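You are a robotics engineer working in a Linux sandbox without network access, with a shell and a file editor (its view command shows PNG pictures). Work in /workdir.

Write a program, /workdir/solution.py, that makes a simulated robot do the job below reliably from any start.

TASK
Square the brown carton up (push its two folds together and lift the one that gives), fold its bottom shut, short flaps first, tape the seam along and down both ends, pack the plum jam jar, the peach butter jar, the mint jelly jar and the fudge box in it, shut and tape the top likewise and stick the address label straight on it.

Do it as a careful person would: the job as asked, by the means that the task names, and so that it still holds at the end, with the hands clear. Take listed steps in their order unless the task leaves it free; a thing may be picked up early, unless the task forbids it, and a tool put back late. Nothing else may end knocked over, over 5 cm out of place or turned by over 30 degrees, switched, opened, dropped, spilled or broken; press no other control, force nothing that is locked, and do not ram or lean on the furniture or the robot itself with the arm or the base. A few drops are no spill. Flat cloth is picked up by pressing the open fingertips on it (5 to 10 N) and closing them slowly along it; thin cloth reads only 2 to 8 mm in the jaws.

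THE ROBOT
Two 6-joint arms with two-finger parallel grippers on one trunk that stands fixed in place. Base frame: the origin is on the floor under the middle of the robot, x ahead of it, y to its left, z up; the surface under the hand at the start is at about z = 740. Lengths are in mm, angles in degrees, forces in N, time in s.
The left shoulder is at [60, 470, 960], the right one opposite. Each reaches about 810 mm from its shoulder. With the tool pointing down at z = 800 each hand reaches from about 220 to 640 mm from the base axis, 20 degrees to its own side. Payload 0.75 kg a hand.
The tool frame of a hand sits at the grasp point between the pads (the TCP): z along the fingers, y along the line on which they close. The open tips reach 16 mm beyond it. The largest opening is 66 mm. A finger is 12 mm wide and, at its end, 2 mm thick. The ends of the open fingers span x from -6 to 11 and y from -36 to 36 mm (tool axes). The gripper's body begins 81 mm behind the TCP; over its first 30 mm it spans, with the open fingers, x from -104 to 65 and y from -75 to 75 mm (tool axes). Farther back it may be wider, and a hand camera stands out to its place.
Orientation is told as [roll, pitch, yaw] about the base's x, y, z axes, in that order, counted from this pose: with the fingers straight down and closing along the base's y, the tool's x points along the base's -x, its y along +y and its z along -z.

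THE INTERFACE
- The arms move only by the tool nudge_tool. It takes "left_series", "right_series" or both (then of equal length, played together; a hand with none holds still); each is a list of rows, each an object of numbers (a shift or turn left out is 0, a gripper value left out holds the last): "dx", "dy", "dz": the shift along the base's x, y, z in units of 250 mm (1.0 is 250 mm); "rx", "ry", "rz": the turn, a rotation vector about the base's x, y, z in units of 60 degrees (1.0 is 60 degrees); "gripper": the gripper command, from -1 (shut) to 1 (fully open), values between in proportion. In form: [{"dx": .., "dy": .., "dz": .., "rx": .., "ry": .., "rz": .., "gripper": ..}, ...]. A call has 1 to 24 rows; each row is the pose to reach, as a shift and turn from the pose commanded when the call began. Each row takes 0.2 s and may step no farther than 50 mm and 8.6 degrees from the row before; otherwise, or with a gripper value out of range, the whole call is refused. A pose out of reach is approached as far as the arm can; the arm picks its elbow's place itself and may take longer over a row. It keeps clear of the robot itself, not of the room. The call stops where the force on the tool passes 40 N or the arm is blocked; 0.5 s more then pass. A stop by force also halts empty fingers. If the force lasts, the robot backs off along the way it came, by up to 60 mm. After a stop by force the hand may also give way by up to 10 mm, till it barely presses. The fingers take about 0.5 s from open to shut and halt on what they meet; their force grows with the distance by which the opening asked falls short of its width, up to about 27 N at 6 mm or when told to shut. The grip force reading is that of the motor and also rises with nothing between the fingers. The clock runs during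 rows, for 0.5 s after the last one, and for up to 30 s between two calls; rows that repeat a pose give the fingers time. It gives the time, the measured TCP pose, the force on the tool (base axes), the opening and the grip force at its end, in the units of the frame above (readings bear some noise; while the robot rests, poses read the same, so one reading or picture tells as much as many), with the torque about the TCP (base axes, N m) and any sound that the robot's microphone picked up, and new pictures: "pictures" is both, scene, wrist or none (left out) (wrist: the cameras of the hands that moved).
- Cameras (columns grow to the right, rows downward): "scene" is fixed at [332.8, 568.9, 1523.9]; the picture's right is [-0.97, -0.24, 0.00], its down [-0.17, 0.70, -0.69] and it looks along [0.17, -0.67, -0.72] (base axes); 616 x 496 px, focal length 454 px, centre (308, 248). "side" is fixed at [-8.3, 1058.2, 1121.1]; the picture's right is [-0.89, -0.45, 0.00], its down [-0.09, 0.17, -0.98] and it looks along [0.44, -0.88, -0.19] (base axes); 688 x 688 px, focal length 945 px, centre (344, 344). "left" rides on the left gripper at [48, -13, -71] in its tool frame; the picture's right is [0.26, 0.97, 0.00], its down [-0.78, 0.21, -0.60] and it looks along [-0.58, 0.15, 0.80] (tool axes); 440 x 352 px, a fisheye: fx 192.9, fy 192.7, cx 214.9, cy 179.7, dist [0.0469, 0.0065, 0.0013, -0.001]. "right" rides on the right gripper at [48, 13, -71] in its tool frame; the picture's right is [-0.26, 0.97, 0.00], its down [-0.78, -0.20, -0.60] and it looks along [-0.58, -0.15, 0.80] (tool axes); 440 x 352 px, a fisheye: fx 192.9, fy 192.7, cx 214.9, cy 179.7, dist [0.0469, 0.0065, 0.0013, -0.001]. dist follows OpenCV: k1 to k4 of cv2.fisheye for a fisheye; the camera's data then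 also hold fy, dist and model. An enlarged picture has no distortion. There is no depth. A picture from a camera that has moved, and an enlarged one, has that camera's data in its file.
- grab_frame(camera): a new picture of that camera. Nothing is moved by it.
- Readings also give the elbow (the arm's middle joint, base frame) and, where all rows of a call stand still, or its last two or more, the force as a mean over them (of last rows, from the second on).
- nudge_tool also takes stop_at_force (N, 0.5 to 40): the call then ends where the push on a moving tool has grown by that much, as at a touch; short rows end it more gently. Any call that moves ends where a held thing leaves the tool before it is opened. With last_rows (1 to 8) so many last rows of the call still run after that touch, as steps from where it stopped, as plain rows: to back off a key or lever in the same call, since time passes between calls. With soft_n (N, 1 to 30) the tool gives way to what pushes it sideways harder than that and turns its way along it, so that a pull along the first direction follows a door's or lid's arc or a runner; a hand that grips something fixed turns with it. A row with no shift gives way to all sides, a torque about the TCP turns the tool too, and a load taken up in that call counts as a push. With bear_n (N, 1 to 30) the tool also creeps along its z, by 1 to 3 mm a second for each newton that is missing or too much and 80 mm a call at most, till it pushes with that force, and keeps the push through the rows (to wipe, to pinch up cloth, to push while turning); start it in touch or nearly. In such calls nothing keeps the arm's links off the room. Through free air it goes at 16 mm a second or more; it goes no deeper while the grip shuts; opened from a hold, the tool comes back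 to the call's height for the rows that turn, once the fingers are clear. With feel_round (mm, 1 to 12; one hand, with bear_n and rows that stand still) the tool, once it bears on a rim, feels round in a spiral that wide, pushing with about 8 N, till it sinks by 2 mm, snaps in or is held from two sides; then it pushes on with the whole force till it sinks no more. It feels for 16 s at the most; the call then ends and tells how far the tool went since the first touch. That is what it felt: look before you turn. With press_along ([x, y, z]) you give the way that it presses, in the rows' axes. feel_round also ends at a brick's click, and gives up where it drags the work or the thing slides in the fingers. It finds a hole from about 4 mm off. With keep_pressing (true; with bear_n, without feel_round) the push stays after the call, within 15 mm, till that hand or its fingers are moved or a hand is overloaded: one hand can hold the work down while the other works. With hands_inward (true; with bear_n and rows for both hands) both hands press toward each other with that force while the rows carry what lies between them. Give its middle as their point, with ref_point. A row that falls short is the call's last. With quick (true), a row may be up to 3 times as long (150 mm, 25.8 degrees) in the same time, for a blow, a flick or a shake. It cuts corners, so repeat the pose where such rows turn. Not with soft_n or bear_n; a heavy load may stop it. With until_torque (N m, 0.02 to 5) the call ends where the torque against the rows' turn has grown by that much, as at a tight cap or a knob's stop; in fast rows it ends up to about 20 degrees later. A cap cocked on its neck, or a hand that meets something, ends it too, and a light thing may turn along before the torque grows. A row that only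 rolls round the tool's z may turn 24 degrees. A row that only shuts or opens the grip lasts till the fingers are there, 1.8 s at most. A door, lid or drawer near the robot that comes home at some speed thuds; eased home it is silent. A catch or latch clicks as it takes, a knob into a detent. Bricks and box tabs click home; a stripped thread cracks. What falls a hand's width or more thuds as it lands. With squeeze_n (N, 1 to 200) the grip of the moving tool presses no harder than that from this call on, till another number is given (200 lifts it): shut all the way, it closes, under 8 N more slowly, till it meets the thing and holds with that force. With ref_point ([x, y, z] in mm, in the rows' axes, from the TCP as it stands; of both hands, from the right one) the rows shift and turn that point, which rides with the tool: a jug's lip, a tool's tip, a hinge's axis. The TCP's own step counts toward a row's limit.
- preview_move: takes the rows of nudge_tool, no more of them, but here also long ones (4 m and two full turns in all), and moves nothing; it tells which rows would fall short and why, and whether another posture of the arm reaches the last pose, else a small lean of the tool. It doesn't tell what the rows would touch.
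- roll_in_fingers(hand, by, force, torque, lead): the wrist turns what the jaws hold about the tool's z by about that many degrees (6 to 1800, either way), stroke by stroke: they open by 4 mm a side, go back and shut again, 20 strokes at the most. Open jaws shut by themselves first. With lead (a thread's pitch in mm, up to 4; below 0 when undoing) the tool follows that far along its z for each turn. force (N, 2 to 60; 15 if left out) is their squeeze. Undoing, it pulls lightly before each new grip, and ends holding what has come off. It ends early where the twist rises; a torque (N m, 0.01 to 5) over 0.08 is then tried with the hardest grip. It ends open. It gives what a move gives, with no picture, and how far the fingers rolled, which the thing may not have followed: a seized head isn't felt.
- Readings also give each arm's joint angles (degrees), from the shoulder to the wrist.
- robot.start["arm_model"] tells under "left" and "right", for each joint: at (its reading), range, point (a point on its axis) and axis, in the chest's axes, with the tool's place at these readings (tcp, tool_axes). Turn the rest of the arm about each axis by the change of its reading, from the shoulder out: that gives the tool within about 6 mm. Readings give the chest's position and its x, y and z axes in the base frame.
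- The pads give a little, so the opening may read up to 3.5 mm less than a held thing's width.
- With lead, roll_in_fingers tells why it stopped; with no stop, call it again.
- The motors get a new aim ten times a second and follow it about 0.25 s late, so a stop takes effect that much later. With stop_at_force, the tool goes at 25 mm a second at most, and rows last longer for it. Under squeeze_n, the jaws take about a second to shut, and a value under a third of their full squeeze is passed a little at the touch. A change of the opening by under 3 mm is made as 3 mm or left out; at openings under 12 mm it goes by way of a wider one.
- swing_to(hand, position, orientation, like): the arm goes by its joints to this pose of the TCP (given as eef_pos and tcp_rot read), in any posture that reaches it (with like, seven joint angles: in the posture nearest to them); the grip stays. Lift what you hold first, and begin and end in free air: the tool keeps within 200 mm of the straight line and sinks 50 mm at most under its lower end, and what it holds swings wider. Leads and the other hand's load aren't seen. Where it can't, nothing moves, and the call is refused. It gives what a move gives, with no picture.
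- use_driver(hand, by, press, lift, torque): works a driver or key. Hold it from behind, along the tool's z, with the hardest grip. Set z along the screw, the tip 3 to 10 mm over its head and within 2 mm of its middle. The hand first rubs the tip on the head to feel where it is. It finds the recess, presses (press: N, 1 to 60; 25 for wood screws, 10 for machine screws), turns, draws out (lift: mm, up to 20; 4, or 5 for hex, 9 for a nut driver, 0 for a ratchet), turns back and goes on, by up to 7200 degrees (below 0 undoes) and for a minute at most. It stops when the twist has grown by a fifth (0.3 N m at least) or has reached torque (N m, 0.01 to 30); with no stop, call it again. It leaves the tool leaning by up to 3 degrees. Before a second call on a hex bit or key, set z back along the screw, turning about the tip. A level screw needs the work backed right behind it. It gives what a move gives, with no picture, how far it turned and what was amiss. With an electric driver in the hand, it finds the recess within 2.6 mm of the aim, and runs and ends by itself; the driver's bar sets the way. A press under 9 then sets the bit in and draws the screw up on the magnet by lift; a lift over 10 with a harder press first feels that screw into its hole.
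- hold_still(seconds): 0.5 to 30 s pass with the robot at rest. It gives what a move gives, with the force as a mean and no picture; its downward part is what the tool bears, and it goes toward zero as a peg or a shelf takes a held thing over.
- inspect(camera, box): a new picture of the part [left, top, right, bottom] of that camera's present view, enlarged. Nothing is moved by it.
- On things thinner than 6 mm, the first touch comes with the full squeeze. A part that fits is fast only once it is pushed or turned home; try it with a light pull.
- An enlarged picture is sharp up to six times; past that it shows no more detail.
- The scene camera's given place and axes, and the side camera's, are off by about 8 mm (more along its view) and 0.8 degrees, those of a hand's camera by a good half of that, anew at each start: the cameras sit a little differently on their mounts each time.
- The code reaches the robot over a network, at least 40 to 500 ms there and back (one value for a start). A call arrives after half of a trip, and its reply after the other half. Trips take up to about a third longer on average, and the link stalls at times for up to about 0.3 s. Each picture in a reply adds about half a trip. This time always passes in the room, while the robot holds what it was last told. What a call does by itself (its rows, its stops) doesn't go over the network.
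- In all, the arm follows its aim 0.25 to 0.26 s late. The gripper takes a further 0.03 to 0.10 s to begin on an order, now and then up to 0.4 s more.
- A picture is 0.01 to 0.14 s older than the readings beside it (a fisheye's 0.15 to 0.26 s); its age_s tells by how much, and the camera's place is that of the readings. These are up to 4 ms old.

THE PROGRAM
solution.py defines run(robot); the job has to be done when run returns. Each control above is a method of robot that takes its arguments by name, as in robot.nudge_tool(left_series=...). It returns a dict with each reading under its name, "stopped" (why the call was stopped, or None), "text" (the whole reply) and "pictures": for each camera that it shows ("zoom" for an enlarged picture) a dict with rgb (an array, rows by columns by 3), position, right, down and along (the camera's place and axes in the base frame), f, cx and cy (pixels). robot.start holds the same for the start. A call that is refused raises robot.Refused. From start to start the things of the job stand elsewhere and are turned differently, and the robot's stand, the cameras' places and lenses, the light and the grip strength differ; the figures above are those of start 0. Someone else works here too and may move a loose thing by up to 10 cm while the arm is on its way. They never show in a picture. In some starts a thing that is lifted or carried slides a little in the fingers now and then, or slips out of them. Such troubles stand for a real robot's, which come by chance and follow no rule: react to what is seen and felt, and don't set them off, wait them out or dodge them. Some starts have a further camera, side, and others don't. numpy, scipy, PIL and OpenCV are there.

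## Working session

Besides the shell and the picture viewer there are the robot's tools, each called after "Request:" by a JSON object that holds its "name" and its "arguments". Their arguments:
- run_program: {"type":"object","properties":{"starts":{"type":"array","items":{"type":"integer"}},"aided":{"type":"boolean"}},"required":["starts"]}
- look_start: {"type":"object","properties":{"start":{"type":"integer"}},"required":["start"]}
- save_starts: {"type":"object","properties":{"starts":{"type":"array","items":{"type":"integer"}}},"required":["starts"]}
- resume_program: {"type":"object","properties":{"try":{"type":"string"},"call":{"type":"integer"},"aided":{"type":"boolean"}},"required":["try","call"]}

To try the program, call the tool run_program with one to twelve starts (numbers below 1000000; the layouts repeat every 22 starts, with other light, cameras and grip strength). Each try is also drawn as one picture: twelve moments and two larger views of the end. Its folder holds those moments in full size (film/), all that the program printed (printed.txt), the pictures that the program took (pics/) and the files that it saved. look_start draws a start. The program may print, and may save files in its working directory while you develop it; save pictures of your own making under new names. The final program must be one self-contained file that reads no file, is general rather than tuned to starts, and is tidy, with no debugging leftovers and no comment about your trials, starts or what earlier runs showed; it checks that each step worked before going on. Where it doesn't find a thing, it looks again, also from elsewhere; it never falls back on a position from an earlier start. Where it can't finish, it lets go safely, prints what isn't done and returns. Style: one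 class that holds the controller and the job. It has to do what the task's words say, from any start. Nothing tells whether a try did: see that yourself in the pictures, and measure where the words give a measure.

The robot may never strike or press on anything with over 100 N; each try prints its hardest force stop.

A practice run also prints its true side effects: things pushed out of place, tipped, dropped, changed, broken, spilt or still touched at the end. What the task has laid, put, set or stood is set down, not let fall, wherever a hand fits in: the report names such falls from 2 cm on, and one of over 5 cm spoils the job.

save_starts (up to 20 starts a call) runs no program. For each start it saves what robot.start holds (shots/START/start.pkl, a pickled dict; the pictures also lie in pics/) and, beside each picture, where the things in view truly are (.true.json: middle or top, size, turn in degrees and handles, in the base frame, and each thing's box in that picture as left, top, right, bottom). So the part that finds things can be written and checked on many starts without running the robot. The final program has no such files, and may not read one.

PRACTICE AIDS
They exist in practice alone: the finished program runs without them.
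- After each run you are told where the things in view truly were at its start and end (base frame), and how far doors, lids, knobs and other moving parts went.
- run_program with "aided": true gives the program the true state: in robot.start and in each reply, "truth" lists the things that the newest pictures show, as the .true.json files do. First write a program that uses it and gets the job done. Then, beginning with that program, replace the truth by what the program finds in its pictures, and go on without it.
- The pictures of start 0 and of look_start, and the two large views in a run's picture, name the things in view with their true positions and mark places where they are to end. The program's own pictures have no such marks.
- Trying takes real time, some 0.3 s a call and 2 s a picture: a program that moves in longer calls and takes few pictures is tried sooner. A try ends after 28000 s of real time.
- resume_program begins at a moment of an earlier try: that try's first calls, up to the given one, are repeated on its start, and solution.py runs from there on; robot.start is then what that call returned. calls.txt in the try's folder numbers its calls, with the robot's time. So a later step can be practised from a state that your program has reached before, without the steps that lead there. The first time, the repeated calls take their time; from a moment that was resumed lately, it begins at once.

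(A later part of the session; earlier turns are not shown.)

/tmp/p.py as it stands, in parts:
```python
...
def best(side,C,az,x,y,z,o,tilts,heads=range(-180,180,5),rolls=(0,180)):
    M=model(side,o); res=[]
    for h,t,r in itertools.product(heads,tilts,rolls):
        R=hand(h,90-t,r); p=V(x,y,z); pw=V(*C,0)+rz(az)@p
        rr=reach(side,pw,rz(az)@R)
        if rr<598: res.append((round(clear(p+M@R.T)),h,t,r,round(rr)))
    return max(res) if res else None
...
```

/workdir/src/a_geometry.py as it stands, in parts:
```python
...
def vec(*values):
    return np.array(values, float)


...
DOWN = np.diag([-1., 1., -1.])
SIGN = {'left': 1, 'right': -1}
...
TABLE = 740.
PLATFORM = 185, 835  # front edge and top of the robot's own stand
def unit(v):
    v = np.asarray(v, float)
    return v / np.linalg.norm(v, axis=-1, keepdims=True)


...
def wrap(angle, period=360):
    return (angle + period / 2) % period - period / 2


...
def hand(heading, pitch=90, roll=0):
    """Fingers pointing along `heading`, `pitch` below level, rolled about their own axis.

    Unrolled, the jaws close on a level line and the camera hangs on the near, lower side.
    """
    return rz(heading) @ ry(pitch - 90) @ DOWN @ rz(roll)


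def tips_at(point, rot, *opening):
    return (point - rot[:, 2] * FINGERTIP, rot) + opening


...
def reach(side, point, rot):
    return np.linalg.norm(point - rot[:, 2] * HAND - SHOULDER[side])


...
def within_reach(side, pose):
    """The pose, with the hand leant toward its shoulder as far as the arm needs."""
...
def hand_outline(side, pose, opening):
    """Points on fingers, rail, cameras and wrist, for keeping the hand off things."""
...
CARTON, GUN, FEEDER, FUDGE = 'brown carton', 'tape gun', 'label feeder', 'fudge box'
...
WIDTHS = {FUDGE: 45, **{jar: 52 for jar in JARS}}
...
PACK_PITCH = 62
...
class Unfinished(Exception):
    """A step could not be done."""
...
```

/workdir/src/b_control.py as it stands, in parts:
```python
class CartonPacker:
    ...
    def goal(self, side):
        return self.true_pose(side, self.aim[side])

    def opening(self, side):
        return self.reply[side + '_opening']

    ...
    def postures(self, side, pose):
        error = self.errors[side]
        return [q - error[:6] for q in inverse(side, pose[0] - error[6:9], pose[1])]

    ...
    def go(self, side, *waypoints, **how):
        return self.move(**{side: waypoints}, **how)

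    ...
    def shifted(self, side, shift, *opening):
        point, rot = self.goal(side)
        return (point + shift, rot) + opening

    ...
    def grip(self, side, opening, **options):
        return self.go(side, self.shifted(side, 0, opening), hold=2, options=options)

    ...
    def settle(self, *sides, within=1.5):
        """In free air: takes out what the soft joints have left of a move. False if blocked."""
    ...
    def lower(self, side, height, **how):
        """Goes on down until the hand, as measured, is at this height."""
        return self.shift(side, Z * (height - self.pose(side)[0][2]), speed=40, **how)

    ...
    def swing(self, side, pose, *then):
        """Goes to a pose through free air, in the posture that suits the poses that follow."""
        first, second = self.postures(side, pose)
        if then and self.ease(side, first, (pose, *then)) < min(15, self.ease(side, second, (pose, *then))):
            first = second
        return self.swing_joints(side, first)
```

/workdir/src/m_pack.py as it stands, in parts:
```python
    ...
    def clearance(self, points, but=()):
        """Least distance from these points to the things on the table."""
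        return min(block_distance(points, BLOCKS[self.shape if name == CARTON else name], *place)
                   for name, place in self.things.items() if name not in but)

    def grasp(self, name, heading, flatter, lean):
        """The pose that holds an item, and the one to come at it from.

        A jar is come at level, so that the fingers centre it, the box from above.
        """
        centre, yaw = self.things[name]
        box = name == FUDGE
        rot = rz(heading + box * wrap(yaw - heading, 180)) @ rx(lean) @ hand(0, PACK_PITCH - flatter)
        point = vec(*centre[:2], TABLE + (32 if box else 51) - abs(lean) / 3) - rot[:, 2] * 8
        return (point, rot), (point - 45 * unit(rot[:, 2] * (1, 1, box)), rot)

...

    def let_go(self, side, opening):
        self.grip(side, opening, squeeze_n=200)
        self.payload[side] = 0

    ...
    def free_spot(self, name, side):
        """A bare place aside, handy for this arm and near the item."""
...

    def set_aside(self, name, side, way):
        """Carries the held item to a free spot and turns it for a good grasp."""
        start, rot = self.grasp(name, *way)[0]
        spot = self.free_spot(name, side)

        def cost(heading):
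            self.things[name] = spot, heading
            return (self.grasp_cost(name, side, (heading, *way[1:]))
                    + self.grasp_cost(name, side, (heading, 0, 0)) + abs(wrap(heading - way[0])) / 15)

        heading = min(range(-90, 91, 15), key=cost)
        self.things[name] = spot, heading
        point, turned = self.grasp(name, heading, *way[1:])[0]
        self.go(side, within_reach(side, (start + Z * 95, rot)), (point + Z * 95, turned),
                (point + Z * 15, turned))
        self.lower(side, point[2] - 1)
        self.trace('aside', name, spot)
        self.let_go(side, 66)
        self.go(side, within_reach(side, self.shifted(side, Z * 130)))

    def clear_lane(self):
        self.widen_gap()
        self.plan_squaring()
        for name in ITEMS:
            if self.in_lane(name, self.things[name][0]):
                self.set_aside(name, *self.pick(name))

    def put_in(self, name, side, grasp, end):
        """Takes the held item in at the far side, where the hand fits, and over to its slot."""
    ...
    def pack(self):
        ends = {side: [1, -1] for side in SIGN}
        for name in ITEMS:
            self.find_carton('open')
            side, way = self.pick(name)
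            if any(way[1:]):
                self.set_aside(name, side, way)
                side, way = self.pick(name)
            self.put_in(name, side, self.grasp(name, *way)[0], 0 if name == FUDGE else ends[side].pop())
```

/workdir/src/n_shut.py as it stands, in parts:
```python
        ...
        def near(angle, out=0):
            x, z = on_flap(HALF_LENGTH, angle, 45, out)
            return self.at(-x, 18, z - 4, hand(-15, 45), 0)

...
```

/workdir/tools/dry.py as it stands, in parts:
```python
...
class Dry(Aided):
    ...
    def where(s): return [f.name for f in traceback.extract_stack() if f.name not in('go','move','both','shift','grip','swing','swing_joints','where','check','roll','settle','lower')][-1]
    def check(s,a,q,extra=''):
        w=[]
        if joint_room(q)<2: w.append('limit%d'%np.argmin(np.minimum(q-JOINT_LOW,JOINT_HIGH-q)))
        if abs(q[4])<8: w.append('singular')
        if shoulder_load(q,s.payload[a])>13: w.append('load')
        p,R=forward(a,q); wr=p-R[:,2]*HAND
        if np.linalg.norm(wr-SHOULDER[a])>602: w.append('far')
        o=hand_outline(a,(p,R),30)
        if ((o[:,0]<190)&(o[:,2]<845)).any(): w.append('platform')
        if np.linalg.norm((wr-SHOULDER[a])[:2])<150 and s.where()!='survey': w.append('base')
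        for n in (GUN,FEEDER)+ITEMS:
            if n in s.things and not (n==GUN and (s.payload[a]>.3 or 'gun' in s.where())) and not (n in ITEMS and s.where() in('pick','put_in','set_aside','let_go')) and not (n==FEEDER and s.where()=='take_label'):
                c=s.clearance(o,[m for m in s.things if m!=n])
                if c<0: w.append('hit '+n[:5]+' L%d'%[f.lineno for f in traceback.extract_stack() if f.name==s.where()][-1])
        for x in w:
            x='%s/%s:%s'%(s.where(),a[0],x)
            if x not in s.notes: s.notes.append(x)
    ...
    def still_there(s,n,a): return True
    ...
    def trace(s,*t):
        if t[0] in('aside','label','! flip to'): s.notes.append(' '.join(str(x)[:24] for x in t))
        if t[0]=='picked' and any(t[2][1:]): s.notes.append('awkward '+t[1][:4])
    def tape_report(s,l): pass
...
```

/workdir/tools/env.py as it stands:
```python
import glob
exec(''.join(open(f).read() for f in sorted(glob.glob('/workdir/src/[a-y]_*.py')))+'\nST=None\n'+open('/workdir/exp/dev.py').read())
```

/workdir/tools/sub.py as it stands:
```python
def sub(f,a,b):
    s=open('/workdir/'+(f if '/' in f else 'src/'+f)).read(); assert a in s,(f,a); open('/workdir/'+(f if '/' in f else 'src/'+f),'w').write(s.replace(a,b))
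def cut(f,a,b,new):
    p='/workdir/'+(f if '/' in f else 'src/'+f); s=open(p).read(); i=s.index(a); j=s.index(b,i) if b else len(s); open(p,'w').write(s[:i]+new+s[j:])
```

```bash
cd /workdir; cat > /tmp/e.py <<'E'
exec(open('/workdir/tools/sub.py').read())
cut('m_pack.py','    def grasp(self, name','    def let_go','''    def grasp(self, name, heading, flatter):
        """The pose that holds an item, and the one to come at it from.

        A jar is come at level, so that the fingers centre it, the box from above.
        """
        box, rot = name == FUDGE, hand(heading, PACK_PITCH - flatter)
        point = vec(*self.things[name][0][:2], TABLE + (31 if box else 51)) - rot[:, 2] * 8
        return (point, rot), (point - 45 * unit(rot[:, 2] * (1, 1, box)), rot)

    def grasp_cost(self, name, side, heading, flatter):
        poses = self.grasp(name, heading, flatter)
        joints = [self.postures(side, pose)[0] for pose in poses]
        if reach(side, *poses[0]) > 590 or min(map(joint_room, joints)) < 5:
            return math.inf
        outline = np.vstack([hand_outline(side, pose, 66) for pose in poses])
        room = min(self.clearance(outline, [name]), outline[:, 2].min() - TABLE + 10,
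                   np.maximum(outline[:, 0] - PLATFORM[0], outline[:, 2] - PLATFORM[1]).min())
        return (4 * max(0, 15 - room) + 2 * flatter + 25 * self.askew(name, heading)
                + 2 * max(0, 22 - min(q[4] for q in joints)) + max(abs(q[3]) for q in joints) / 20
                + abs(joints[0][5]) / 20 + reach(side, poses[0][0], DOWN) / 20)

    def askew(self, name, heading):
        return name == FUDGE and abs(wrap(self.things[name][1] - heading, 180)) > 7

    def choose_grasp(self, name):
        """The arm, and the heading and flatness of its hand, that suit an item best."""
        ways = itertools.product(SIGN, wrap(self.things[name][1] + np.arange(0, 360, 15)), (0, 8, 16))
        way = min(ways, key=lambda way: self.grasp_cost(name, *way))
        if self.grasp_cost(name, *way) == math.inf:
            raise Unfinished(f'the {name} is out of reach')
        return way

    def holds(self, side, name):
        return abs(self.opening(side) - WIDTHS[name] + 1) < 4

    def come_to(self, name, side, near):
        """Brings the open hand to a pose near an item, looking whether that stays put."""
        point, rot = near()
        self.swing(side, within_reach(side, (point + Z * 130, rot)))
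        self.grip(side, 66)
        if not self.still_there(name, side):
            return False
        self.go(side, within_reach(side, near()))
        self.settle(side)
        return self.still_there(name, side)

    def turn_box(self, side, heading):
        """Turns the fudge box where it lies, till it points along a heading."""
        def pose(turned, up=0):
            centre, yaw = self.things[FUDGE]
            rot = within_reach(side, (centre, hand(heading + wrap(yaw - heading, 180) * (1 - turned))))[1]
            return tips_at(vec(*centre[:2], TABLE + 19 + up), rot)

        if self.come_to(FUDGE, side, lambda: pose(0, 45)):
            self.go(side, pose(0), speed=40)
            self.grip(side, 0, squeeze_n=8)
            self.go(side, pose(.3), pose(.6), pose(1))
            self.trace('turned', heading)
            self.let_go(side, 66)
            self.things[FUDGE] = self.things[FUDGE][0], heading

    def pick(self, name):
        """Takes an item up. Gives the arm, and the heading and flatness of its hand."""
        for _ in range(8):
            side, heading, flatter = self.choose_grasp(name)
            if self.askew(name, heading):
                self.turn_box(side, heading)
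            elif (self.come_to(name, side, lambda: self.grasp(name, heading, flatter)[1])
                  and not self.askew(name, heading)):
                self.go(side, self.grasp(name, heading, flatter)[0], speed=60)
                self.grip(side, 0, squeeze_n=10 if name == FUDGE else 200)
                self.payload[side] = .1 if name == FUDGE else .2
                lifted = self.go(side, within_reach(side, self.shifted(side, Z * 15)), speed=40)
                self.trace('picked', name, heading, flatter)
                if lifted and self.holds(side, name):
                    return side, heading, flatter
                self.let_go(side, 66)
            self.rise(side)
        raise Unfinished(f'the {name} could not be picked up')

    def rise(self, side):
        self.go(side, within_reach(side, self.shifted(side, Z * max(0, 910 - self.goal(side)[0][2]))))

''')
cut('m_pack.py','    def set_aside','    def clear_lane','''    def set_aside(self, name, side, heading, flatter):
        """Carries the held item to a free spot and turns it for a good grasp."""
        start, rot = self.grasp(name, heading, flatter)[0]
        spot = self.free_spot(name, side)

        def cost(new):
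            self.things[name] = spot, new
            return (self.grasp_cost(name, side, new, flatter) + self.grasp_cost(name, side, new, 0)
                    + abs(wrap(new - heading)) / 15)

        self.things[name] = spot, min(range(-90, 91, 15), key=cost)
        point, turned = self.grasp(name, self.things[name][1], flatter)[0]
        self.go(side, within_reach(side, (start + Z * 95, rot)), (point + Z * 95, turned),
                (point + Z * 15, turned))
        self.lower(side, point[2] - 1)
        self.trace('aside', name, spot)
        self.let_go(side, 66)
        self.rise(side)

''')
cut('m_pack.py','            side, way = self.pick(name)\n            if any',None,'''            side, heading, flatter = self.pick(name)
            if flatter:
                self.set_aside(name, side, heading, flatter)
                side, heading, flatter = self.pick(name)
            self.put_in(name, side, self.grasp(name, heading, flatter)[0],
                        0 if name == FUDGE else ends[side].pop())
''')
sub('tools/dry.py',"if t[0]=='picked' and any(t[2][1:]): s.notes.append('awkward '+t[1][:4])","if t[0]=='picked' and t[3]: s.notes.append('awkward '+t[1][:4])\n        if t[0]=='turned' and s.where()=='trace' and s.shape in('open','flat') : s.notes.append('turnbox')")
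sub('tools/dry.py',"('pick','put_in','set_aside','let_go')","('pick','put_in','set_aside','let_go','come_to','turn_box','rise')")
sub('tools/dry.py',"('aside','label','! flip to')","('label',)")
E
python3 /tmp/e.py; python3 tools/dry.py 2>&1 | sed 's/widen_gap.r:hit tape  L[0-9]*; let_go.r:hit tape  L[0-9]*/WIDEN/' | cut -c1-320
```

```text
0 gap 415 WIDEN; [390. -16.] 0 room 15 tube -22; awkward peac; label -80
1 gap 518 [435. -16.] 0 room 15 tube 0; label -70
2 gap 518 [420.  24.] -15 room 16 tube 0; turnbox; label -70
3 gap 527 [450. 104.] -10 room 22 tube 0; take_label/l:platform; label -80; take_label/l:base; stick_label/l:base
4 gap 524 square/l:hit label L764; [450. -48.] -15 room 15 tube -14; label -70
5 gap 518 [420. 128.] 0 room 17 tube 47; label -70
6 gap 518 [450. 104.] -10 room 19 tube 0; come_to/l:platform; pick/l:platform; turnbox; label -80
7 gap 518 [450.   0.] -10 room 18 tube 0; label -80
8 gap 452 WIDEN; [390.  24.] 0 room 15 tube 0; awkward fudg; label -70
9 gap 488 [405. -16.] 0 room 18 tube -18; awkward fudg; label -70
10 gap 517 [450. 104.] -10 room 15 tube 0; awkward mint; put_in/r:limit5; label -70
11 gap 422 WIDEN; [450. -24.] -15 room 16 tube -25; turnbox; label -80; take_label/l:base; stick_label/l:base; stick_label/l:hit label L1287
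12 gap 543 awkward plum; [450. -40.] 0 room 15 tube 0; awkward peac; awkward mint; label -70
13 gap 518 [450. 104.] -10 room 19 tube 0; label -80
14 gap 427 WIDEN; line_up_flat/l:hit label L699; [450. -48.] -10 room 17 tube -60; take_label/l:base; take_label/l:platform; label -80; stick_label/l:base; stick_label/l:hit label L1287
15 gap 526 [465. -56.] 0 room 15 tube -61; tip_over/l:hit label L1123; awkward peac; take_label/l:platform; label -80; take_label/l:base; stick_label/l:base; stick_label/l:hit label L1287
16 gap 570 [450.  40.] 0 room 18 tube 0; label -70
17 gap 513 [465. -32.] -15 room 22 tube -17; label -70
18 gap 462 [375. -96.] 0 room 17 tube -125; label -70
19 gap 493 [465.  96.] -15 room 14 tube 0; turnbox; label -70
20 gap 428 WIDEN; [375. -16.] 5 room 15 tube -9; awkward mint; label -70
21 gap 518 [450. 104.] -10 room 19 tube 0; awkward plum; turnbox; label -80
```

```bash
cd /workdir && ./mk Aided survey label
```

```text
(no output)
```

Request:
{"name": "run_program", "arguments": {"starts": [0,2,5,7,9,14], "aided": true}}

```text
start 0: the program ran to its end; ended at 501 s after 300 calls; force stops 0; side effects: none; picture: runs/077_start0/film.png
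truly, at the start (base frame, mm): brown carton middle [447.0, 60.0, 742.0], turned -79.0 degrees; plum jam jar middle [674.0, 227.0, 773.0], turned -86.0 degrees; brown carton inside top [406.0, 53.0, 816.0], turned -79.0 degrees; peach butter jar middle [618.0, 63.0, 773.0], turned -141.0 degrees; mint jelly jar middle [595.0, -428.0, 773.0], turned 21.0 degrees; fudge box middle [455.0, -438.0, 760.0], turned -142.0 degrees; address label middle [457.0, 285.0, 815.0], turned -54.0 degrees; brown carton left bottom flap middle [362.0, 72.0, 748.0], turned to 0.0 degrees (shut 90.0, open 0.0); brown carton front bottom flap middle [363.0, 44.0, 742.0], turned to 0.0 degrees (shut 90.0, open 0.0); brown carton back bottom flap middle [391.0, -98.0, 751.0], turned to 0.0 degrees (shut 90.0, open 0.0); brown carton left wall middle [442.0, 88.0, 748.0], turned to 2.0 degrees (shut 90.0, open 0.0); red tape gun middle [439.0, -263.0, 769.0], turned 6.0 degrees; brown carton back wall middle [474.0, -82.0, 751.0], turned to 178.0 degrees (shut 90.0, open 0.0); brown carton left top flap middle [522.0, 103.0, 748.0], turned to 0.0 degrees (shut 90.0, open 0.0); label feeder middle [479.0, 301.0, 777.0], turned -54.0 degrees; brown carton front top flap middle [531.0, 76.0, 742.0], turned to 0.0 degrees (shut 90.0, open 0.0)
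truly, at the end (base frame, mm): brown carton middle [376.0, -143.0, 759.0], turned 169.0 degrees; plum jam jar middle [674.0, 227.0, 773.0], turned -86.0 degrees; brown carton inside top [388.0, -78.0, 813.0], turned 169.0 degrees; peach butter jar middle [618.0, 63.0, 773.0], turned -141.0 degrees; mint jelly jar middle [595.0, -428.0, 773.0], turned 21.0 degrees; fudge box middle [455.0, -438.0, 760.0], turned -142.0 degrees; address label middle [457.0, 285.0, 815.0], turned -54.0 degrees; brown carton back top flap middle [370.0, -167.0, 928.0], turned to 0.6 degrees (shut 90.0, open 0.0); brown carton right top flap middle [266.0, -171.0, 858.0], turned to 0.0 degrees (shut 90.0, open 0.0); brown carton back wall middle [385.0, -89.0, 898.0], turned to 90.6 degrees (shut 90.0, open 0.0); brown carton right wall middle [280.0, -96.0, 828.0], turned to 89.4 degrees (shut 90.0, open 0.0); brown carton front top flap middle [360.0, -220.0, 791.0], turned to 0.9 degrees (shut 90.0, open 0.0); brown carton left top flap middle [465.0, -210.0, 858.0], turned to 0.6 degrees (shut 90.0, open 0.0); brown carton right bottom flap middle [325.0, -62.0, 812.0], turned to 87.2 degrees (shut 90.0, open 0.0); brown carton back bottom flap middle [396.0, -33.0, 845.0], turned to 49.2 degrees (shut 90.0, open 0.0); brown carton left wall middle [480.0, -136.0, 828.0], turned to 89.4 degrees (shut 90.0, open 0.0)
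truly, parts that move: brown carton left bottom flap turns from 90 (shut) to 0 (open) degrees: 0 at the start, -0.8 to 172 on the way, 89.7 at the end; brown carton front bottom flap turns from 90 (shut) to 0 (open) degrees: 0 at the start, 0 to 90.3 on the way, 83.6 at the end; brown carton back bottom flap turns from 90 (shut) to 0 (open) degrees: 0 at the start, -0.3 to 84.5 on the way, 49.2 at the end; brown carton left wall turns from 90 (shut) to 0 (open) degrees: 2 at the start, 2 to 135 on the way, 89.4 at the end; brown carton back wall turns from 90 (shut) to 0 (open) degrees: 178 at the start, 45 to 178 on the way, 90.6 at the end; brown carton left top flap turns from 90 (shut) to 0 (open) degrees: 0 at the start, 0 to 0.6 on the way, 0.6 at the end; brown carton front top flap turns from 90 (shut) to 0 (open) degrees: 0 at the start, -2.3 to 1.6 on the way, 0.9 at the end; brown carton back top flap turns from 90 (shut) to 0 (open) degrees: 0 at the start, -0.4 to 1.9 on the way, 0.6 at the end
FAILED in pack Unfinished('tilted')

start 2: the program ran to its end; ended at 853 s after 580 calls; force stops 0; side effects: none; picture: runs/077_start2/film.png
truly, at the start (base frame, mm): brown carton middle [465.0, 82.0, 742.0], turned -90.0 degrees; plum jam jar middle [665.0, 209.0, 773.0], turned -21.0 degrees; brown carton inside top [423.0, 82.0, 816.0], turned -90.0 degrees; peach butter jar middle [664.0, 446.0, 773.0], turned -117.0 degrees; mint jelly jar middle [583.0, -393.0, 773.0], turned -55.0 degrees; fudge box middle [712.0, -365.0, 760.0], turned 94.0 degrees; address label middle [415.0, 380.0, 815.0], turned -90.0 degrees; brown carton left bottom flap middle [384.0, 110.0, 748.0], turned to 0.0 degrees (shut 90.0, open 0.0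); label feeder middle [441.0, 380.0, 777.0], turned -90.0 degrees; brown carton left wall middle [465.0, 110.0, 748.0], turned to 2.0 degrees (shut 90.0, open 0.0); brown carton front bottom flap middle [380.0, 82.0, 742.0], turned to 0.0 degrees (shut 90.0, open 0.0); brown carton left top flap middle [546.0, 110.0, 748.0], turned to 0.0 degrees (shut 90.0, open 0.0); brown carton front top flap middle [550.0, 82.0, 742.0], turned to 0.0 degrees (shut 90.0, open 0.0); brown carton back bottom flap middle [380.0, -62.0, 751.0], turned to 0.0 degrees (shut 90.0, open 0.0); brown carton back wall middle [465.0, -62.0, 751.0], turned to 178.0 degrees (shut 90.0, open 0.0); brown carton right bottom flap middle [384.0, -90.0, 744.0], turned to -0.0 degrees (shut 90.0, open 0.0)
truly, at the end (base frame, mm): brown carton middle [403.0, -98.0, 790.0], turned 165.0 degrees; plum jam jar middle [369.0, -51.0, 780.0], turned -140.0 degrees; brown carton inside top [423.0, -26.0, 748.0], turned 165.0 degrees; peach butter jar middle [459.0, -75.0, 780.0], turned -162.0 degrees; mint jelly jar middle [385.0, 32.0, 780.0], turned 18.0 degrees; fudge box middle [439.0, 1.0, 766.0], turned -109.0 degrees; address label middle [429.0, 2.0, 840.0], turned -107.0 degrees; brown carton right top flap middle [357.0, -7.0, 834.0], turned to 89.7 degrees (shut 90.0, open 0.0); brown carton front top flap middle [413.0, -62.0, 838.0], turned to 89.9 degrees (shut 90.0, open 0.0); brown carton back top flap middle [426.0, 11.0, 838.0], turned to 89.9 degrees (shut 90.0, open 0.0); brown carton right wall middle [321.0, 1.0, 790.0], turned to 87.4 degrees (shut 90.0, open 0.0); brown carton back wall middle [436.0, 47.0, 790.0], turned to 92.6 degrees (shut 90.0, open 0.0); brown carton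 left top flap middle [482.0, -44.0, 834.0], turned to 89.7 degrees (shut 90.0, open 0.0); label feeder middle [441.0, 380.0, 777.0], turned -90.0 degrees; brown carton front bottom flap middle [413.0, -62.0, 742.0], turned to 90.0 degrees (shut 90.0, open 0.0); red tape gun middle [488.0, -261.0, 769.0], turned 8.0 degrees
truly, parts that move: brown carton left bottom flap turns from 90 (shut) to 0 (open) degrees: 0 at the start, -0.3 to 165.9 on the way, 89.7 at the end; brown carton left wall turns from 90 (shut) to 0 (open) degrees: 2 at the start, 2 to 135 on the way, 87.4 at the end; brown carton front bottom flap turns from 90 (shut) to 0 (open) degrees: 0 at the start, 0 to 90.5 on the way, 90 at the end; brown carton left top flap turns from 90 (shut) to 0 (open) degrees: 0 at the start, -2.9 to 94.5 on the way, 89.7 at the end; brown carton front top flap turns from 90 (shut) to 0 (open) degrees: 0 at the start, -1.5 to 90.3 on the way, 89.9 at the end; brown carton back bottom flap turns from 90 (shut) to 0 (open) degrees: 0 at the start, -0.1 to 90.1 on the way, 90 at the end; brown carton back wall turns from 90 (shut) to 0 (open) degrees: 178 at the start, 45 to 178 on the way, 92.6 at the end; brown carton right bottom flap turns from 90 (shut) to 0 (open) degrees: -0 at the start, -0 to 167.4 on the way, 89.7 at the end
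through label 852

start 5: the program ran to its end; ended at 427 s after 290 calls; force stops 0; side effects: none; picture: runs/077_start5/film.png
truly, at the start (base frame, mm): brown carton middle [465.0, 182.0, 742.0], turned -90.0 degrees; plum jam jar middle [648.0, 325.0, 773.0], turned -102.0 degrees; brown carton inside top [423.0, 182.0, 816.0], turned -90.0 degrees; peach butter jar middle [493.0, 345.0, 773.0], turned -11.0 degrees; mint jelly jar middle [650.0, -309.0, 773.0], turned -155.0 degrees; fudge box middle [527.0, -335.0, 760.0], turned -108.0 degrees; address label middle [415.0, 480.0, 815.0], turned -90.0 degrees; brown carton right bottom flap middle [384.0, 10.0, 744.0], turned to -0.0 degrees (shut 90.0, open 0.0); brown carton back bottom flap middle [380.0, 38.0, 751.0], turned to 0.0 degrees (shut 90.0, open 0.0); label feeder middle [441.0, 480.0, 777.0], turned -90.0 degrees; red tape gun middle [489.0, -163.0, 769.0], turned 6.0 degrees; brown carton back wall middle [465.0, 38.0, 751.0], turned to 178.0 degrees (shut 90.0, open 0.0); brown carton left wall middle [465.0, 210.0, 748.0], turned to 2.0 degrees (shut 90.0, open 0.0); brown carton left bottom flap middle [384.0, 210.0, 748.0], turned to 0.0 degrees (shut 90.0, open 0.0); brown carton left top flap middle [546.0, 210.0, 748.0], turned to 0.0 degrees (shut 90.0, open 0.0); brown carton back top flap middle [550.0, 38.0, 751.0], turned to 0.0 degrees (shut 90.0, open 0.0)
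truly, at the end (base frame, mm): brown carton middle [344.0, -44.0, 861.0], turned -40.0 degrees; plum jam jar middle [648.0, 325.0, 773.0], turned -102.0 degrees; brown carton inside top [391.0, 13.0, 903.0], turned -40.0 degrees; peach butter jar middle [594.0, 448.0, 773.0], turned 30.0 degrees; mint jelly jar middle [650.0, -309.0, 773.0], turned -155.0 degrees; fudge box middle [527.0, -335.0, 760.0], turned -108.0 degrees; address label middle [415.0, 480.0, 815.0], turned -90.0 degrees; brown carton front bottom flap middle [361.0, -23.0, 935.0], turned to 47.3 degrees (shut 90.0, open 0.0); brown carton left bottom flap middle [343.0, 51.0, 905.0], turned to 91.6 degrees (shut 90.0, open 0.0); brown carton left wall middle [315.0, 76.0, 861.0], turned to 87.3 degrees (shut 90.0, open 0.0); brown carton back bottom flap middle [424.0, 43.0, 932.0], turned to 53.4 degrees (shut 90.0, open 0.0); brown carton right bottom flap middle [444.0, -30.0, 906.0], turned to 89.1 degrees (shut 90.0, open 0.0); brown carton left top flap middle [316.0, 76.0, 780.0], turned to 1.3 degrees (shut 90.0, open 0.0); brown carton back wall middle [443.0, 66.0, 861.0], turned to 92.7 degrees (shut 90.0, open 0.0); brown carton right wall middle [472.0, -54.0, 861.0], turned to 87.3 degrees (shut 90.0, open 0.0); brown carton front top flap middle [346.0, -41.0, 776.0], turned to 5.5 degrees (shut 90.0, open 0.0)
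truly, parts that move: brown carton right bottom flap turns from 90 (shut) to 0 (open) degrees: -0 at the start, -0.9 to 166 on the way, 89.1 at the end; brown carton back bottom flap turns from 90 (shut) to 0 (open) degrees: 0 at the start, -0.2 to 90.8 on the way, 53.4 at the end; brown carton back wall turns from 90 (shut) to 0 (open) degrees: 178 at the start, 45 to 178 on the way, 92.7 at the end; brown carton left wall turns from 90 (shut) to 0 (open) degrees: 2 at the start, 2 to 135 on the way, 87.3 at the end; brown carton left bottom flap turns from 90 (shut) to 0 (open) degrees: 0 at the start, -0.6 to 165.1 on the way, 91.6 at the end; brown carton left top flap turns from 90 (shut) to 0 (open) degrees: 0 at the start, 0 to 1.3 on the way, 1.3 at the end; brown carton back top flap turns from 90 (shut) to 0 (open) degrees: 0 at the start, -2.9 to 1.7 on the way, -0.2 at the end; brown carton front bottom flap turns from 90 (shut) to 0 (open) degrees: 0 at the start, 0 to 90.8 on the way, 47.3 at the end
FAILED in flip Refused('it found no way there; nothing moved')

start 7: the program ran to its end; ended at 393 s after 231 calls; force stops 0; side effects: parcel front bottom is still touched; picture: runs/077_start7/film.png
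truly, at the start (base frame, mm): brown carton middle [453.0, 36.0, 742.0], turned -100.0 degrees; plum jam jar middle [508.0, 362.0, 773.0], turned -164.0 degrees; brown carton inside top [412.0, 43.0, 816.0], turned -100.0 degrees; peach butter jar middle [283.0, 252.0, 773.0], turned 31.0 degrees; mint jelly jar middle [405.0, -509.0, 773.0], turned -80.0 degrees; fudge box middle [529.0, -451.0, 760.0], turned 39.0 degrees; address label middle [365.0, 330.0, 815.0], turned -90.0 degrees; brown carton left bottom flap middle [378.0, 78.0, 748.0], turned to 0.0 degrees (shut 90.0, open 0.0); brown carton front bottom flap middle [370.0, 51.0, 742.0], turned to 0.0 degrees (shut 90.0, open 0.0); brown carton left wall middle [458.0, 63.0, 748.0], turned to 2.0 degrees (shut 90.0, open 0.0); label feeder middle [391.0, 330.0, 777.0], turned -90.0 degrees; brown carton back bottom flap middle [344.0, -92.0, 751.0], turned to 0.0 degrees (shut 90.0, open 0.0); brown carton right bottom flap middle [343.0, -120.0, 744.0], turned to -0.0 degrees (shut 90.0, open 0.0); brown carton back wall middle [428.0, -107.0, 751.0], turned to 178.0 degrees (shut 90.0, open 0.0); brown carton left top flap middle [538.0, 49.0, 748.0], turned to 0.0 degrees (shut 90.0, open 0.0); brown carton front top flap middle [537.0, 21.0, 742.0], turned to 0.0 degrees (shut 90.0, open 0.0)
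truly, at the end (base frame, mm): brown carton middle [325.0, 60.0, 778.0], turned -59.0 degrees; plum jam jar middle [508.0, 362.0, 773.0], turned -164.0 degrees; brown carton inside top [302.0, 16.0, 847.0], turned -59.0 degrees; peach butter jar middle [595.0, 447.0, 773.0], turned -15.0 degrees; mint jelly jar middle [405.0, -509.0, 773.0], turned -80.0 degrees; fudge box middle [529.0, -451.0, 760.0], turned 39.0 degrees; address label middle [365.0, 330.0, 815.0], turned -90.0 degrees; brown carton left wall middle [314.0, 78.0, 822.0], turned to 25.2 degrees (shut 90.0, open 0.0); brown carton left top flap middle [384.0, 119.0, 822.0], turned to 0.1 degrees (shut 90.0, open 0.0); brown carton left bottom flap middle [244.0, 36.0, 822.0], turned to 0.0 degrees (shut 90.0, open 0.0); brown carton back bottom flap middle [326.0, -109.0, 792.0], turned to 0.0 degrees (shut 90.0, open 0.0); brown carton front top flap middle [398.0, 104.0, 778.0], turned to -0.0 degrees (shut 90.0, open 0.0); brown carton front bottom flap middle [252.0, 17.0, 778.0], turned to 1.1 degrees (shut 90.0, open 0.0); brown carton right bottom flap middle [340.0, -124.0, 748.0], turned to 1.0 degrees (shut 90.0, open 0.0); brown carton back wall middle [399.0, -65.0, 792.0], turned to 154.8 degrees (shut 90.0, open 0.0); label feeder middle [391.0, 330.0, 777.0], turned -90.0 degrees
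truly, parts that move: brown carton left bottom flap turns from 90 (shut) to 0 (open) degrees: 0 at the start, 0 to 0 on the way, 0 at the end; brown carton front bottom flap turns from 90 (shut) to 0 (open) degrees: 0 at the start, 0 to 1.1 on the way, 1.1 at the end; brown carton left wall turns from 90 (shut) to 0 (open) degrees: 2 at the start, 2 to 87.2 on the way, 25.2 at the end; brown carton back bottom flap turns from 90 (shut) to 0 (open) degrees: 0 at the start, 0 to 0 on the way, 0 at the end; brown carton right bottom flap turns from 90 (shut) to 0 (open) degrees: -0 at the start, -0 to 1.1 on the way, 1 at the end; brown carton back wall turns from 90 (shut) to 0 (open) degrees: 178 at the start, 92.8 to 178 on the way, 154.8 at the end; brown carton left top flap turns from 90 (shut) to 0 (open) degrees: 0 at the start, 0 to 0.1 on the way, 0.1 at the end; brown carton front top flap turns from 90 (shut) to 0 (open) degrees: 0 at the start, 0 to 0.3 on the way, -0 at the end
FAILED in open Unfinished('not squared')

start 9: the program ran to its end; ended at 632 s after 421 calls; force stops 1, the hardest at 43 N; side effects: parcel front top is still touched; parcel fudge is still touched; picture: runs/077_start9/film.png
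truly, at the start (base frame, mm): brown carton middle [402.0, 13.0, 742.0], turned -82.0 degrees; plum jam jar middle [486.0, 439.0, 773.0], turned 29.0 degrees; brown carton inside top [360.0, 8.0, 816.0], turned -82.0 degrees; peach butter jar middle [504.0, 176.0, 773.0], turned 174.0 degrees; mint jelly jar middle [561.0, -446.0, 773.0], turned -170.0 degrees; fudge box middle [661.0, -170.0, 760.0], turned 172.0 degrees; address label middle [500.0, 290.0, 815.0], turned -65.0 degrees; label feeder middle [523.0, 301.0, 777.0], turned -65.0 degrees; brown carton left wall middle [398.0, 40.0, 748.0], turned to 2.0 degrees (shut 90.0, open 0.0); brown carton left bottom flap middle [318.0, 30.0, 748.0], turned to 0.0 degrees (shut 90.0, open 0.0); brown carton left top flap middle [479.0, 51.0, 748.0], turned to 0.0 degrees (shut 90.0, open 0.0); brown carton front bottom flap middle [318.0, 2.0, 742.0], turned to 0.0 degrees (shut 90.0, open 0.0); brown carton back bottom flap middle [337.0, -142.0, 751.0], turned to 0.0 degrees (shut 90.0, open 0.0); brown carton front top flap middle [486.0, 24.0, 742.0], turned to 0.0 degrees (shut 90.0, open 0.0); brown carton back wall middle [421.0, -131.0, 751.0], turned to 178.0 degrees (shut 90.0, open 0.0); brown carton right wall middle [425.0, -158.0, 744.0], turned to 2.0 degrees (shut 90.0, open 0.0)
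truly, at the end (base frame, mm): brown carton middle [408.0, -105.0, 790.0], turned -179.0 degrees; plum jam jar middle [417.0, -77.0, 771.0], turned -82.0 degrees; brown carton inside top [406.0, -31.0, 748.0], turned -179.0 degrees; peach butter jar middle [479.0, -68.0, 780.0], turned 49.0 degrees; mint jelly jar middle [353.0, 10.0, 780.0], turned -115.0 degrees; fudge box middle [414.0, 3.0, 861.0], turned -89.0 degrees; address label middle [500.0, 290.0, 815.0], turned -65.0 degrees; brown carton back top flap middle [398.0, 46.0, 875.0], turned to -3.7 degrees (shut 90.0, open 0.0); brown carton left top flap middle [505.0, -28.0, 871.0], turned to -0.9 degrees (shut 90.0, open 0.0); brown carton back wall middle [398.0, 43.0, 790.0], turned to 92.6 degrees (shut 90.0, open 0.0); brown carton front top flap middle [408.0, -99.0, 874.0], turned to 10.2 degrees (shut 90.0, open 0.0); brown carton right top flap middle [301.0, -34.0, 871.0], turned to 0.0 degrees (shut 90.0, open 0.0); brown carton left wall middle [505.0, -28.0, 790.0], turned to 87.4 degrees (shut 90.0, open 0.0); brown carton back bottom flap middle [399.0, 6.0, 742.0], turned to 90.0 degrees (shut 90.0, open 0.0); brown carton left bottom flap middle [468.0, -31.0, 746.0], turned to 89.9 degrees (shut 90.0, open 0.0); brown carton right wall middle [301.0, -33.0, 790.0], turned to 87.4 degrees (shut 90.0, open 0.0)
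truly, parts that move: brown carton left wall turns from 90 (shut) to 0 (open) degrees: 2 at the start, 2 to 135 on the way, 87.4 at the end; brown carton left bottom flap turns from 90 (shut) to 0 (open) degrees: 0 at the start, 0 to 156.3 on the way, 89.9 at the end; brown carton left top flap turns from 90 (shut) to 0 (open) degrees: 0 at the start, -5.1 to 11.1 on the way, -0.9 at the end; brown carton front bottom flap turns from 90 (shut) to 0 (open) degrees: 0 at the start, 0 to 90.5 on the way, 90.2 at the end; brown carton back bottom flap turns from 90 (shut) to 0 (open) degrees: 0 at the start, -0.3 to 90.3 on the way, 90 at the end; brown carton front top flap turns from 90 (shut) to 0 (open) degrees: 0 at the start, 0 to 10.4 on the way, 10.2 at the end; brown carton back wall turns from 90 (shut) to 0 (open) degrees: 178 at the start, 45 to 178 on the way, 92.6 at the end; brown carton right wall turns from 90 (shut) to 0 (open) degrees: 2 at the start, 2 to 135 on the way, 87.4 at the end
FAILED in pack Bumped('stopped in row 3 (right hand): the force on the tool passed its limit at 43 N (the readings are from after the s

start 14: the program ran to its end; ended at 382 s after 295 calls; force stops 0; side effects: parcel gun was pushed out of place; picture: runs/077_start14/film.png
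truly, at the start (base frame, mm): brown carton middle [386.0, 21.0, 742.0], turned 20.0 degrees; plum jam jar middle [642.0, 171.0, 773.0], turned -117.0 degrees; brown carton inside top [400.0, -19.0, 816.0], turned 20.0 degrees; peach butter jar middle [588.0, 284.0, 773.0], turned 141.0 degrees; mint jelly jar middle [664.0, -423.0, 773.0], turned -89.0 degrees; fudge box middle [474.0, -163.0, 760.0], turned 59.0 degrees; address label middle [354.0, 247.0, 815.0], turned -72.0 degrees; brown carton left bottom flap middle [387.0, -65.0, 748.0], turned to 0.0 degrees (shut 90.0, open 0.0); brown carton left wall middle [360.0, 11.0, 748.0], turned to 2.0 degrees (shut 90.0, open 0.0); brown carton front bottom flap middle [415.0, -59.0, 742.0], turned to 0.0 degrees (shut 90.0, open 0.0); brown carton left top flap middle [332.0, 88.0, 748.0], turned to 0.0 degrees (shut 90.0, open 0.0); brown carton front top flap middle [357.0, 101.0, 742.0], turned to 0.0 degrees (shut 90.0, open 0.0); red tape gun middle [439.0, -313.0, 769.0], turned 6.0 degrees; brown carton back bottom flap middle [551.0, -10.0, 751.0], turned to 0.0 degrees (shut 90.0, open 0.0); brown carton back wall middle [522.0, 70.0, 751.0], turned to 178.0 degrees (shut 90.0, open 0.0)
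truly, at the end (base frame, mm): brown carton middle [436.0, -10.0, 742.0], turned -90.0 degrees; plum jam jar middle [598.0, 406.0, 773.0], turned -120.0 degrees; brown carton inside top [394.0, -11.0, 816.0], turned -90.0 degrees; peach butter jar middle [588.0, 284.0, 773.0], turned 141.0 degrees; mint jelly jar middle [664.0, -423.0, 773.0], turned -89.0 degrees; fudge box middle [598.0, -516.0, 760.0], turned 16.0 degrees; address label middle [354.0, 247.0, 815.0], turned -72.0 degrees; brown carton back bottom flap middle [351.0, -130.0, 827.0], turned to 0.4 degrees (shut 90.0, open 0.0); brown carton left bottom flap middle [355.0, 31.0, 786.0], turned to -0.0 degrees (shut 90.0, open 0.0); brown carton right bottom flap middle [355.0, -172.0, 783.0], turned to -0.0 degrees (shut 90.0, open 0.0); brown carton back wall middle [436.0, -130.0, 827.0], turned to 145.8 degrees (shut 90.0, open 0.0); label feeder middle [379.0, 255.0, 777.0], turned -72.0 degrees; brown carton left wall middle [436.0, 31.0, 786.0], turned to 34.2 degrees (shut 90.0, open 0.0); brown carton right wall middle [436.0, -172.0, 783.0], turned to 34.2 degrees (shut 90.0, open 0.0); brown carton front bottom flap middle [351.0, -11.0, 742.0], turned to 0.4 degrees (shut 90.0, open 0.0); red tape gun middle [441.0, -364.0, 769.0], turned 9.0 degrees
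truly, parts that move: brown carton left bottom flap turns from 90 (shut) to 0 (open) degrees: 0 at the start, 0 to 0 on the way, -0 at the end; brown carton left wall turns from 90 (shut) to 0 (open) degrees: 2 at the start, 2 to 87.3 on the way, 34.2 at the end; brown carton front bottom flap turns from 90 (shut) to 0 (open) degrees: 0 at the start, 0 to 0.4 on the way, 0.4 at the end; brown carton left top flap turns from 90 (shut) to 0 (open) degrees: 0 at the start, 0 to 0.4 on the way, 0.3 at the end; brown carton front top flap turns from 90 (shut) to 0 (open) degrees: 0 at the start, 0 to 0.3 on the way, 0.2 at the end; brown carton back bottom flap turns from 90 (shut) to 0 (open) degrees: 0 at the start, 0 to 0.5 on the way, 0.4 at the end; brown carton back wall turns from 90 (shut) to 0 (open) degrees: 178 at the start, 92.7 to 178 on the way, 145.8 at the end; brown carton back top flap turns from 90 (shut) to 0 (open) degrees: 0 at the start, 0 to 0.6 on the way, 0.4 at the end
FAILED in open Unfinished('not squared')
```

```bash
cd /workdir; for s in 0 2 5 7 9 14; do echo "--- $s"; grep -h '^==\|FAILED' runs/077_start$s/log.txt | tr '\n' ' ' | cut -c1-500; echo; done
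```

```text
--- 0
== survey 0 == lane 104 == open 125 == stand 210 == bottom 263 == tape1 317 == flip 432 == pack 489 FAILED Unfinished('tilted') ['pack:985', 'find_carton:1448'] 

--- 2
== survey 0 == lane 90 == open 90 == stand 200 == bottom 248 == tape1 296 == flip 398 == pack 449 == top 648 == tape2 699 == label 802 

--- 5
== survey 0 == lane 90 == open 113 == stand 185 == bottom 235 == tape1 285 == flip 390 FAILED Refused('it found no way there; nothing moved') ['flip:1139', 'tip_over:1109', 'swing:428', 'swing_joints:1381', 'swing_joints:403'] 

--- 7
== survey 0 == lane 128 == open 160 FAILED Unfinished('not squared') ['open_carton:1299', 'find_carton:1447'] 

--- 9
== survey 0 == lane 96 == open 123 == stand 196 == bottom 247 == tape1 298 == flip 408 == pack 464 FAILED Bumped('stopped in row 3 (right hand): the force on the tool passed its limit at 43 N (the readings are from after the stop); the commanded pose is no ['pack:990', 'put_in:973', 'go:352', 'move:1379', 'move:331'] 

--- 14
== survey 0 == lane 90 == open 155 FAILED Unfinished('not squared') ['open_carton:1299', 'find_carton:1447'] 
```

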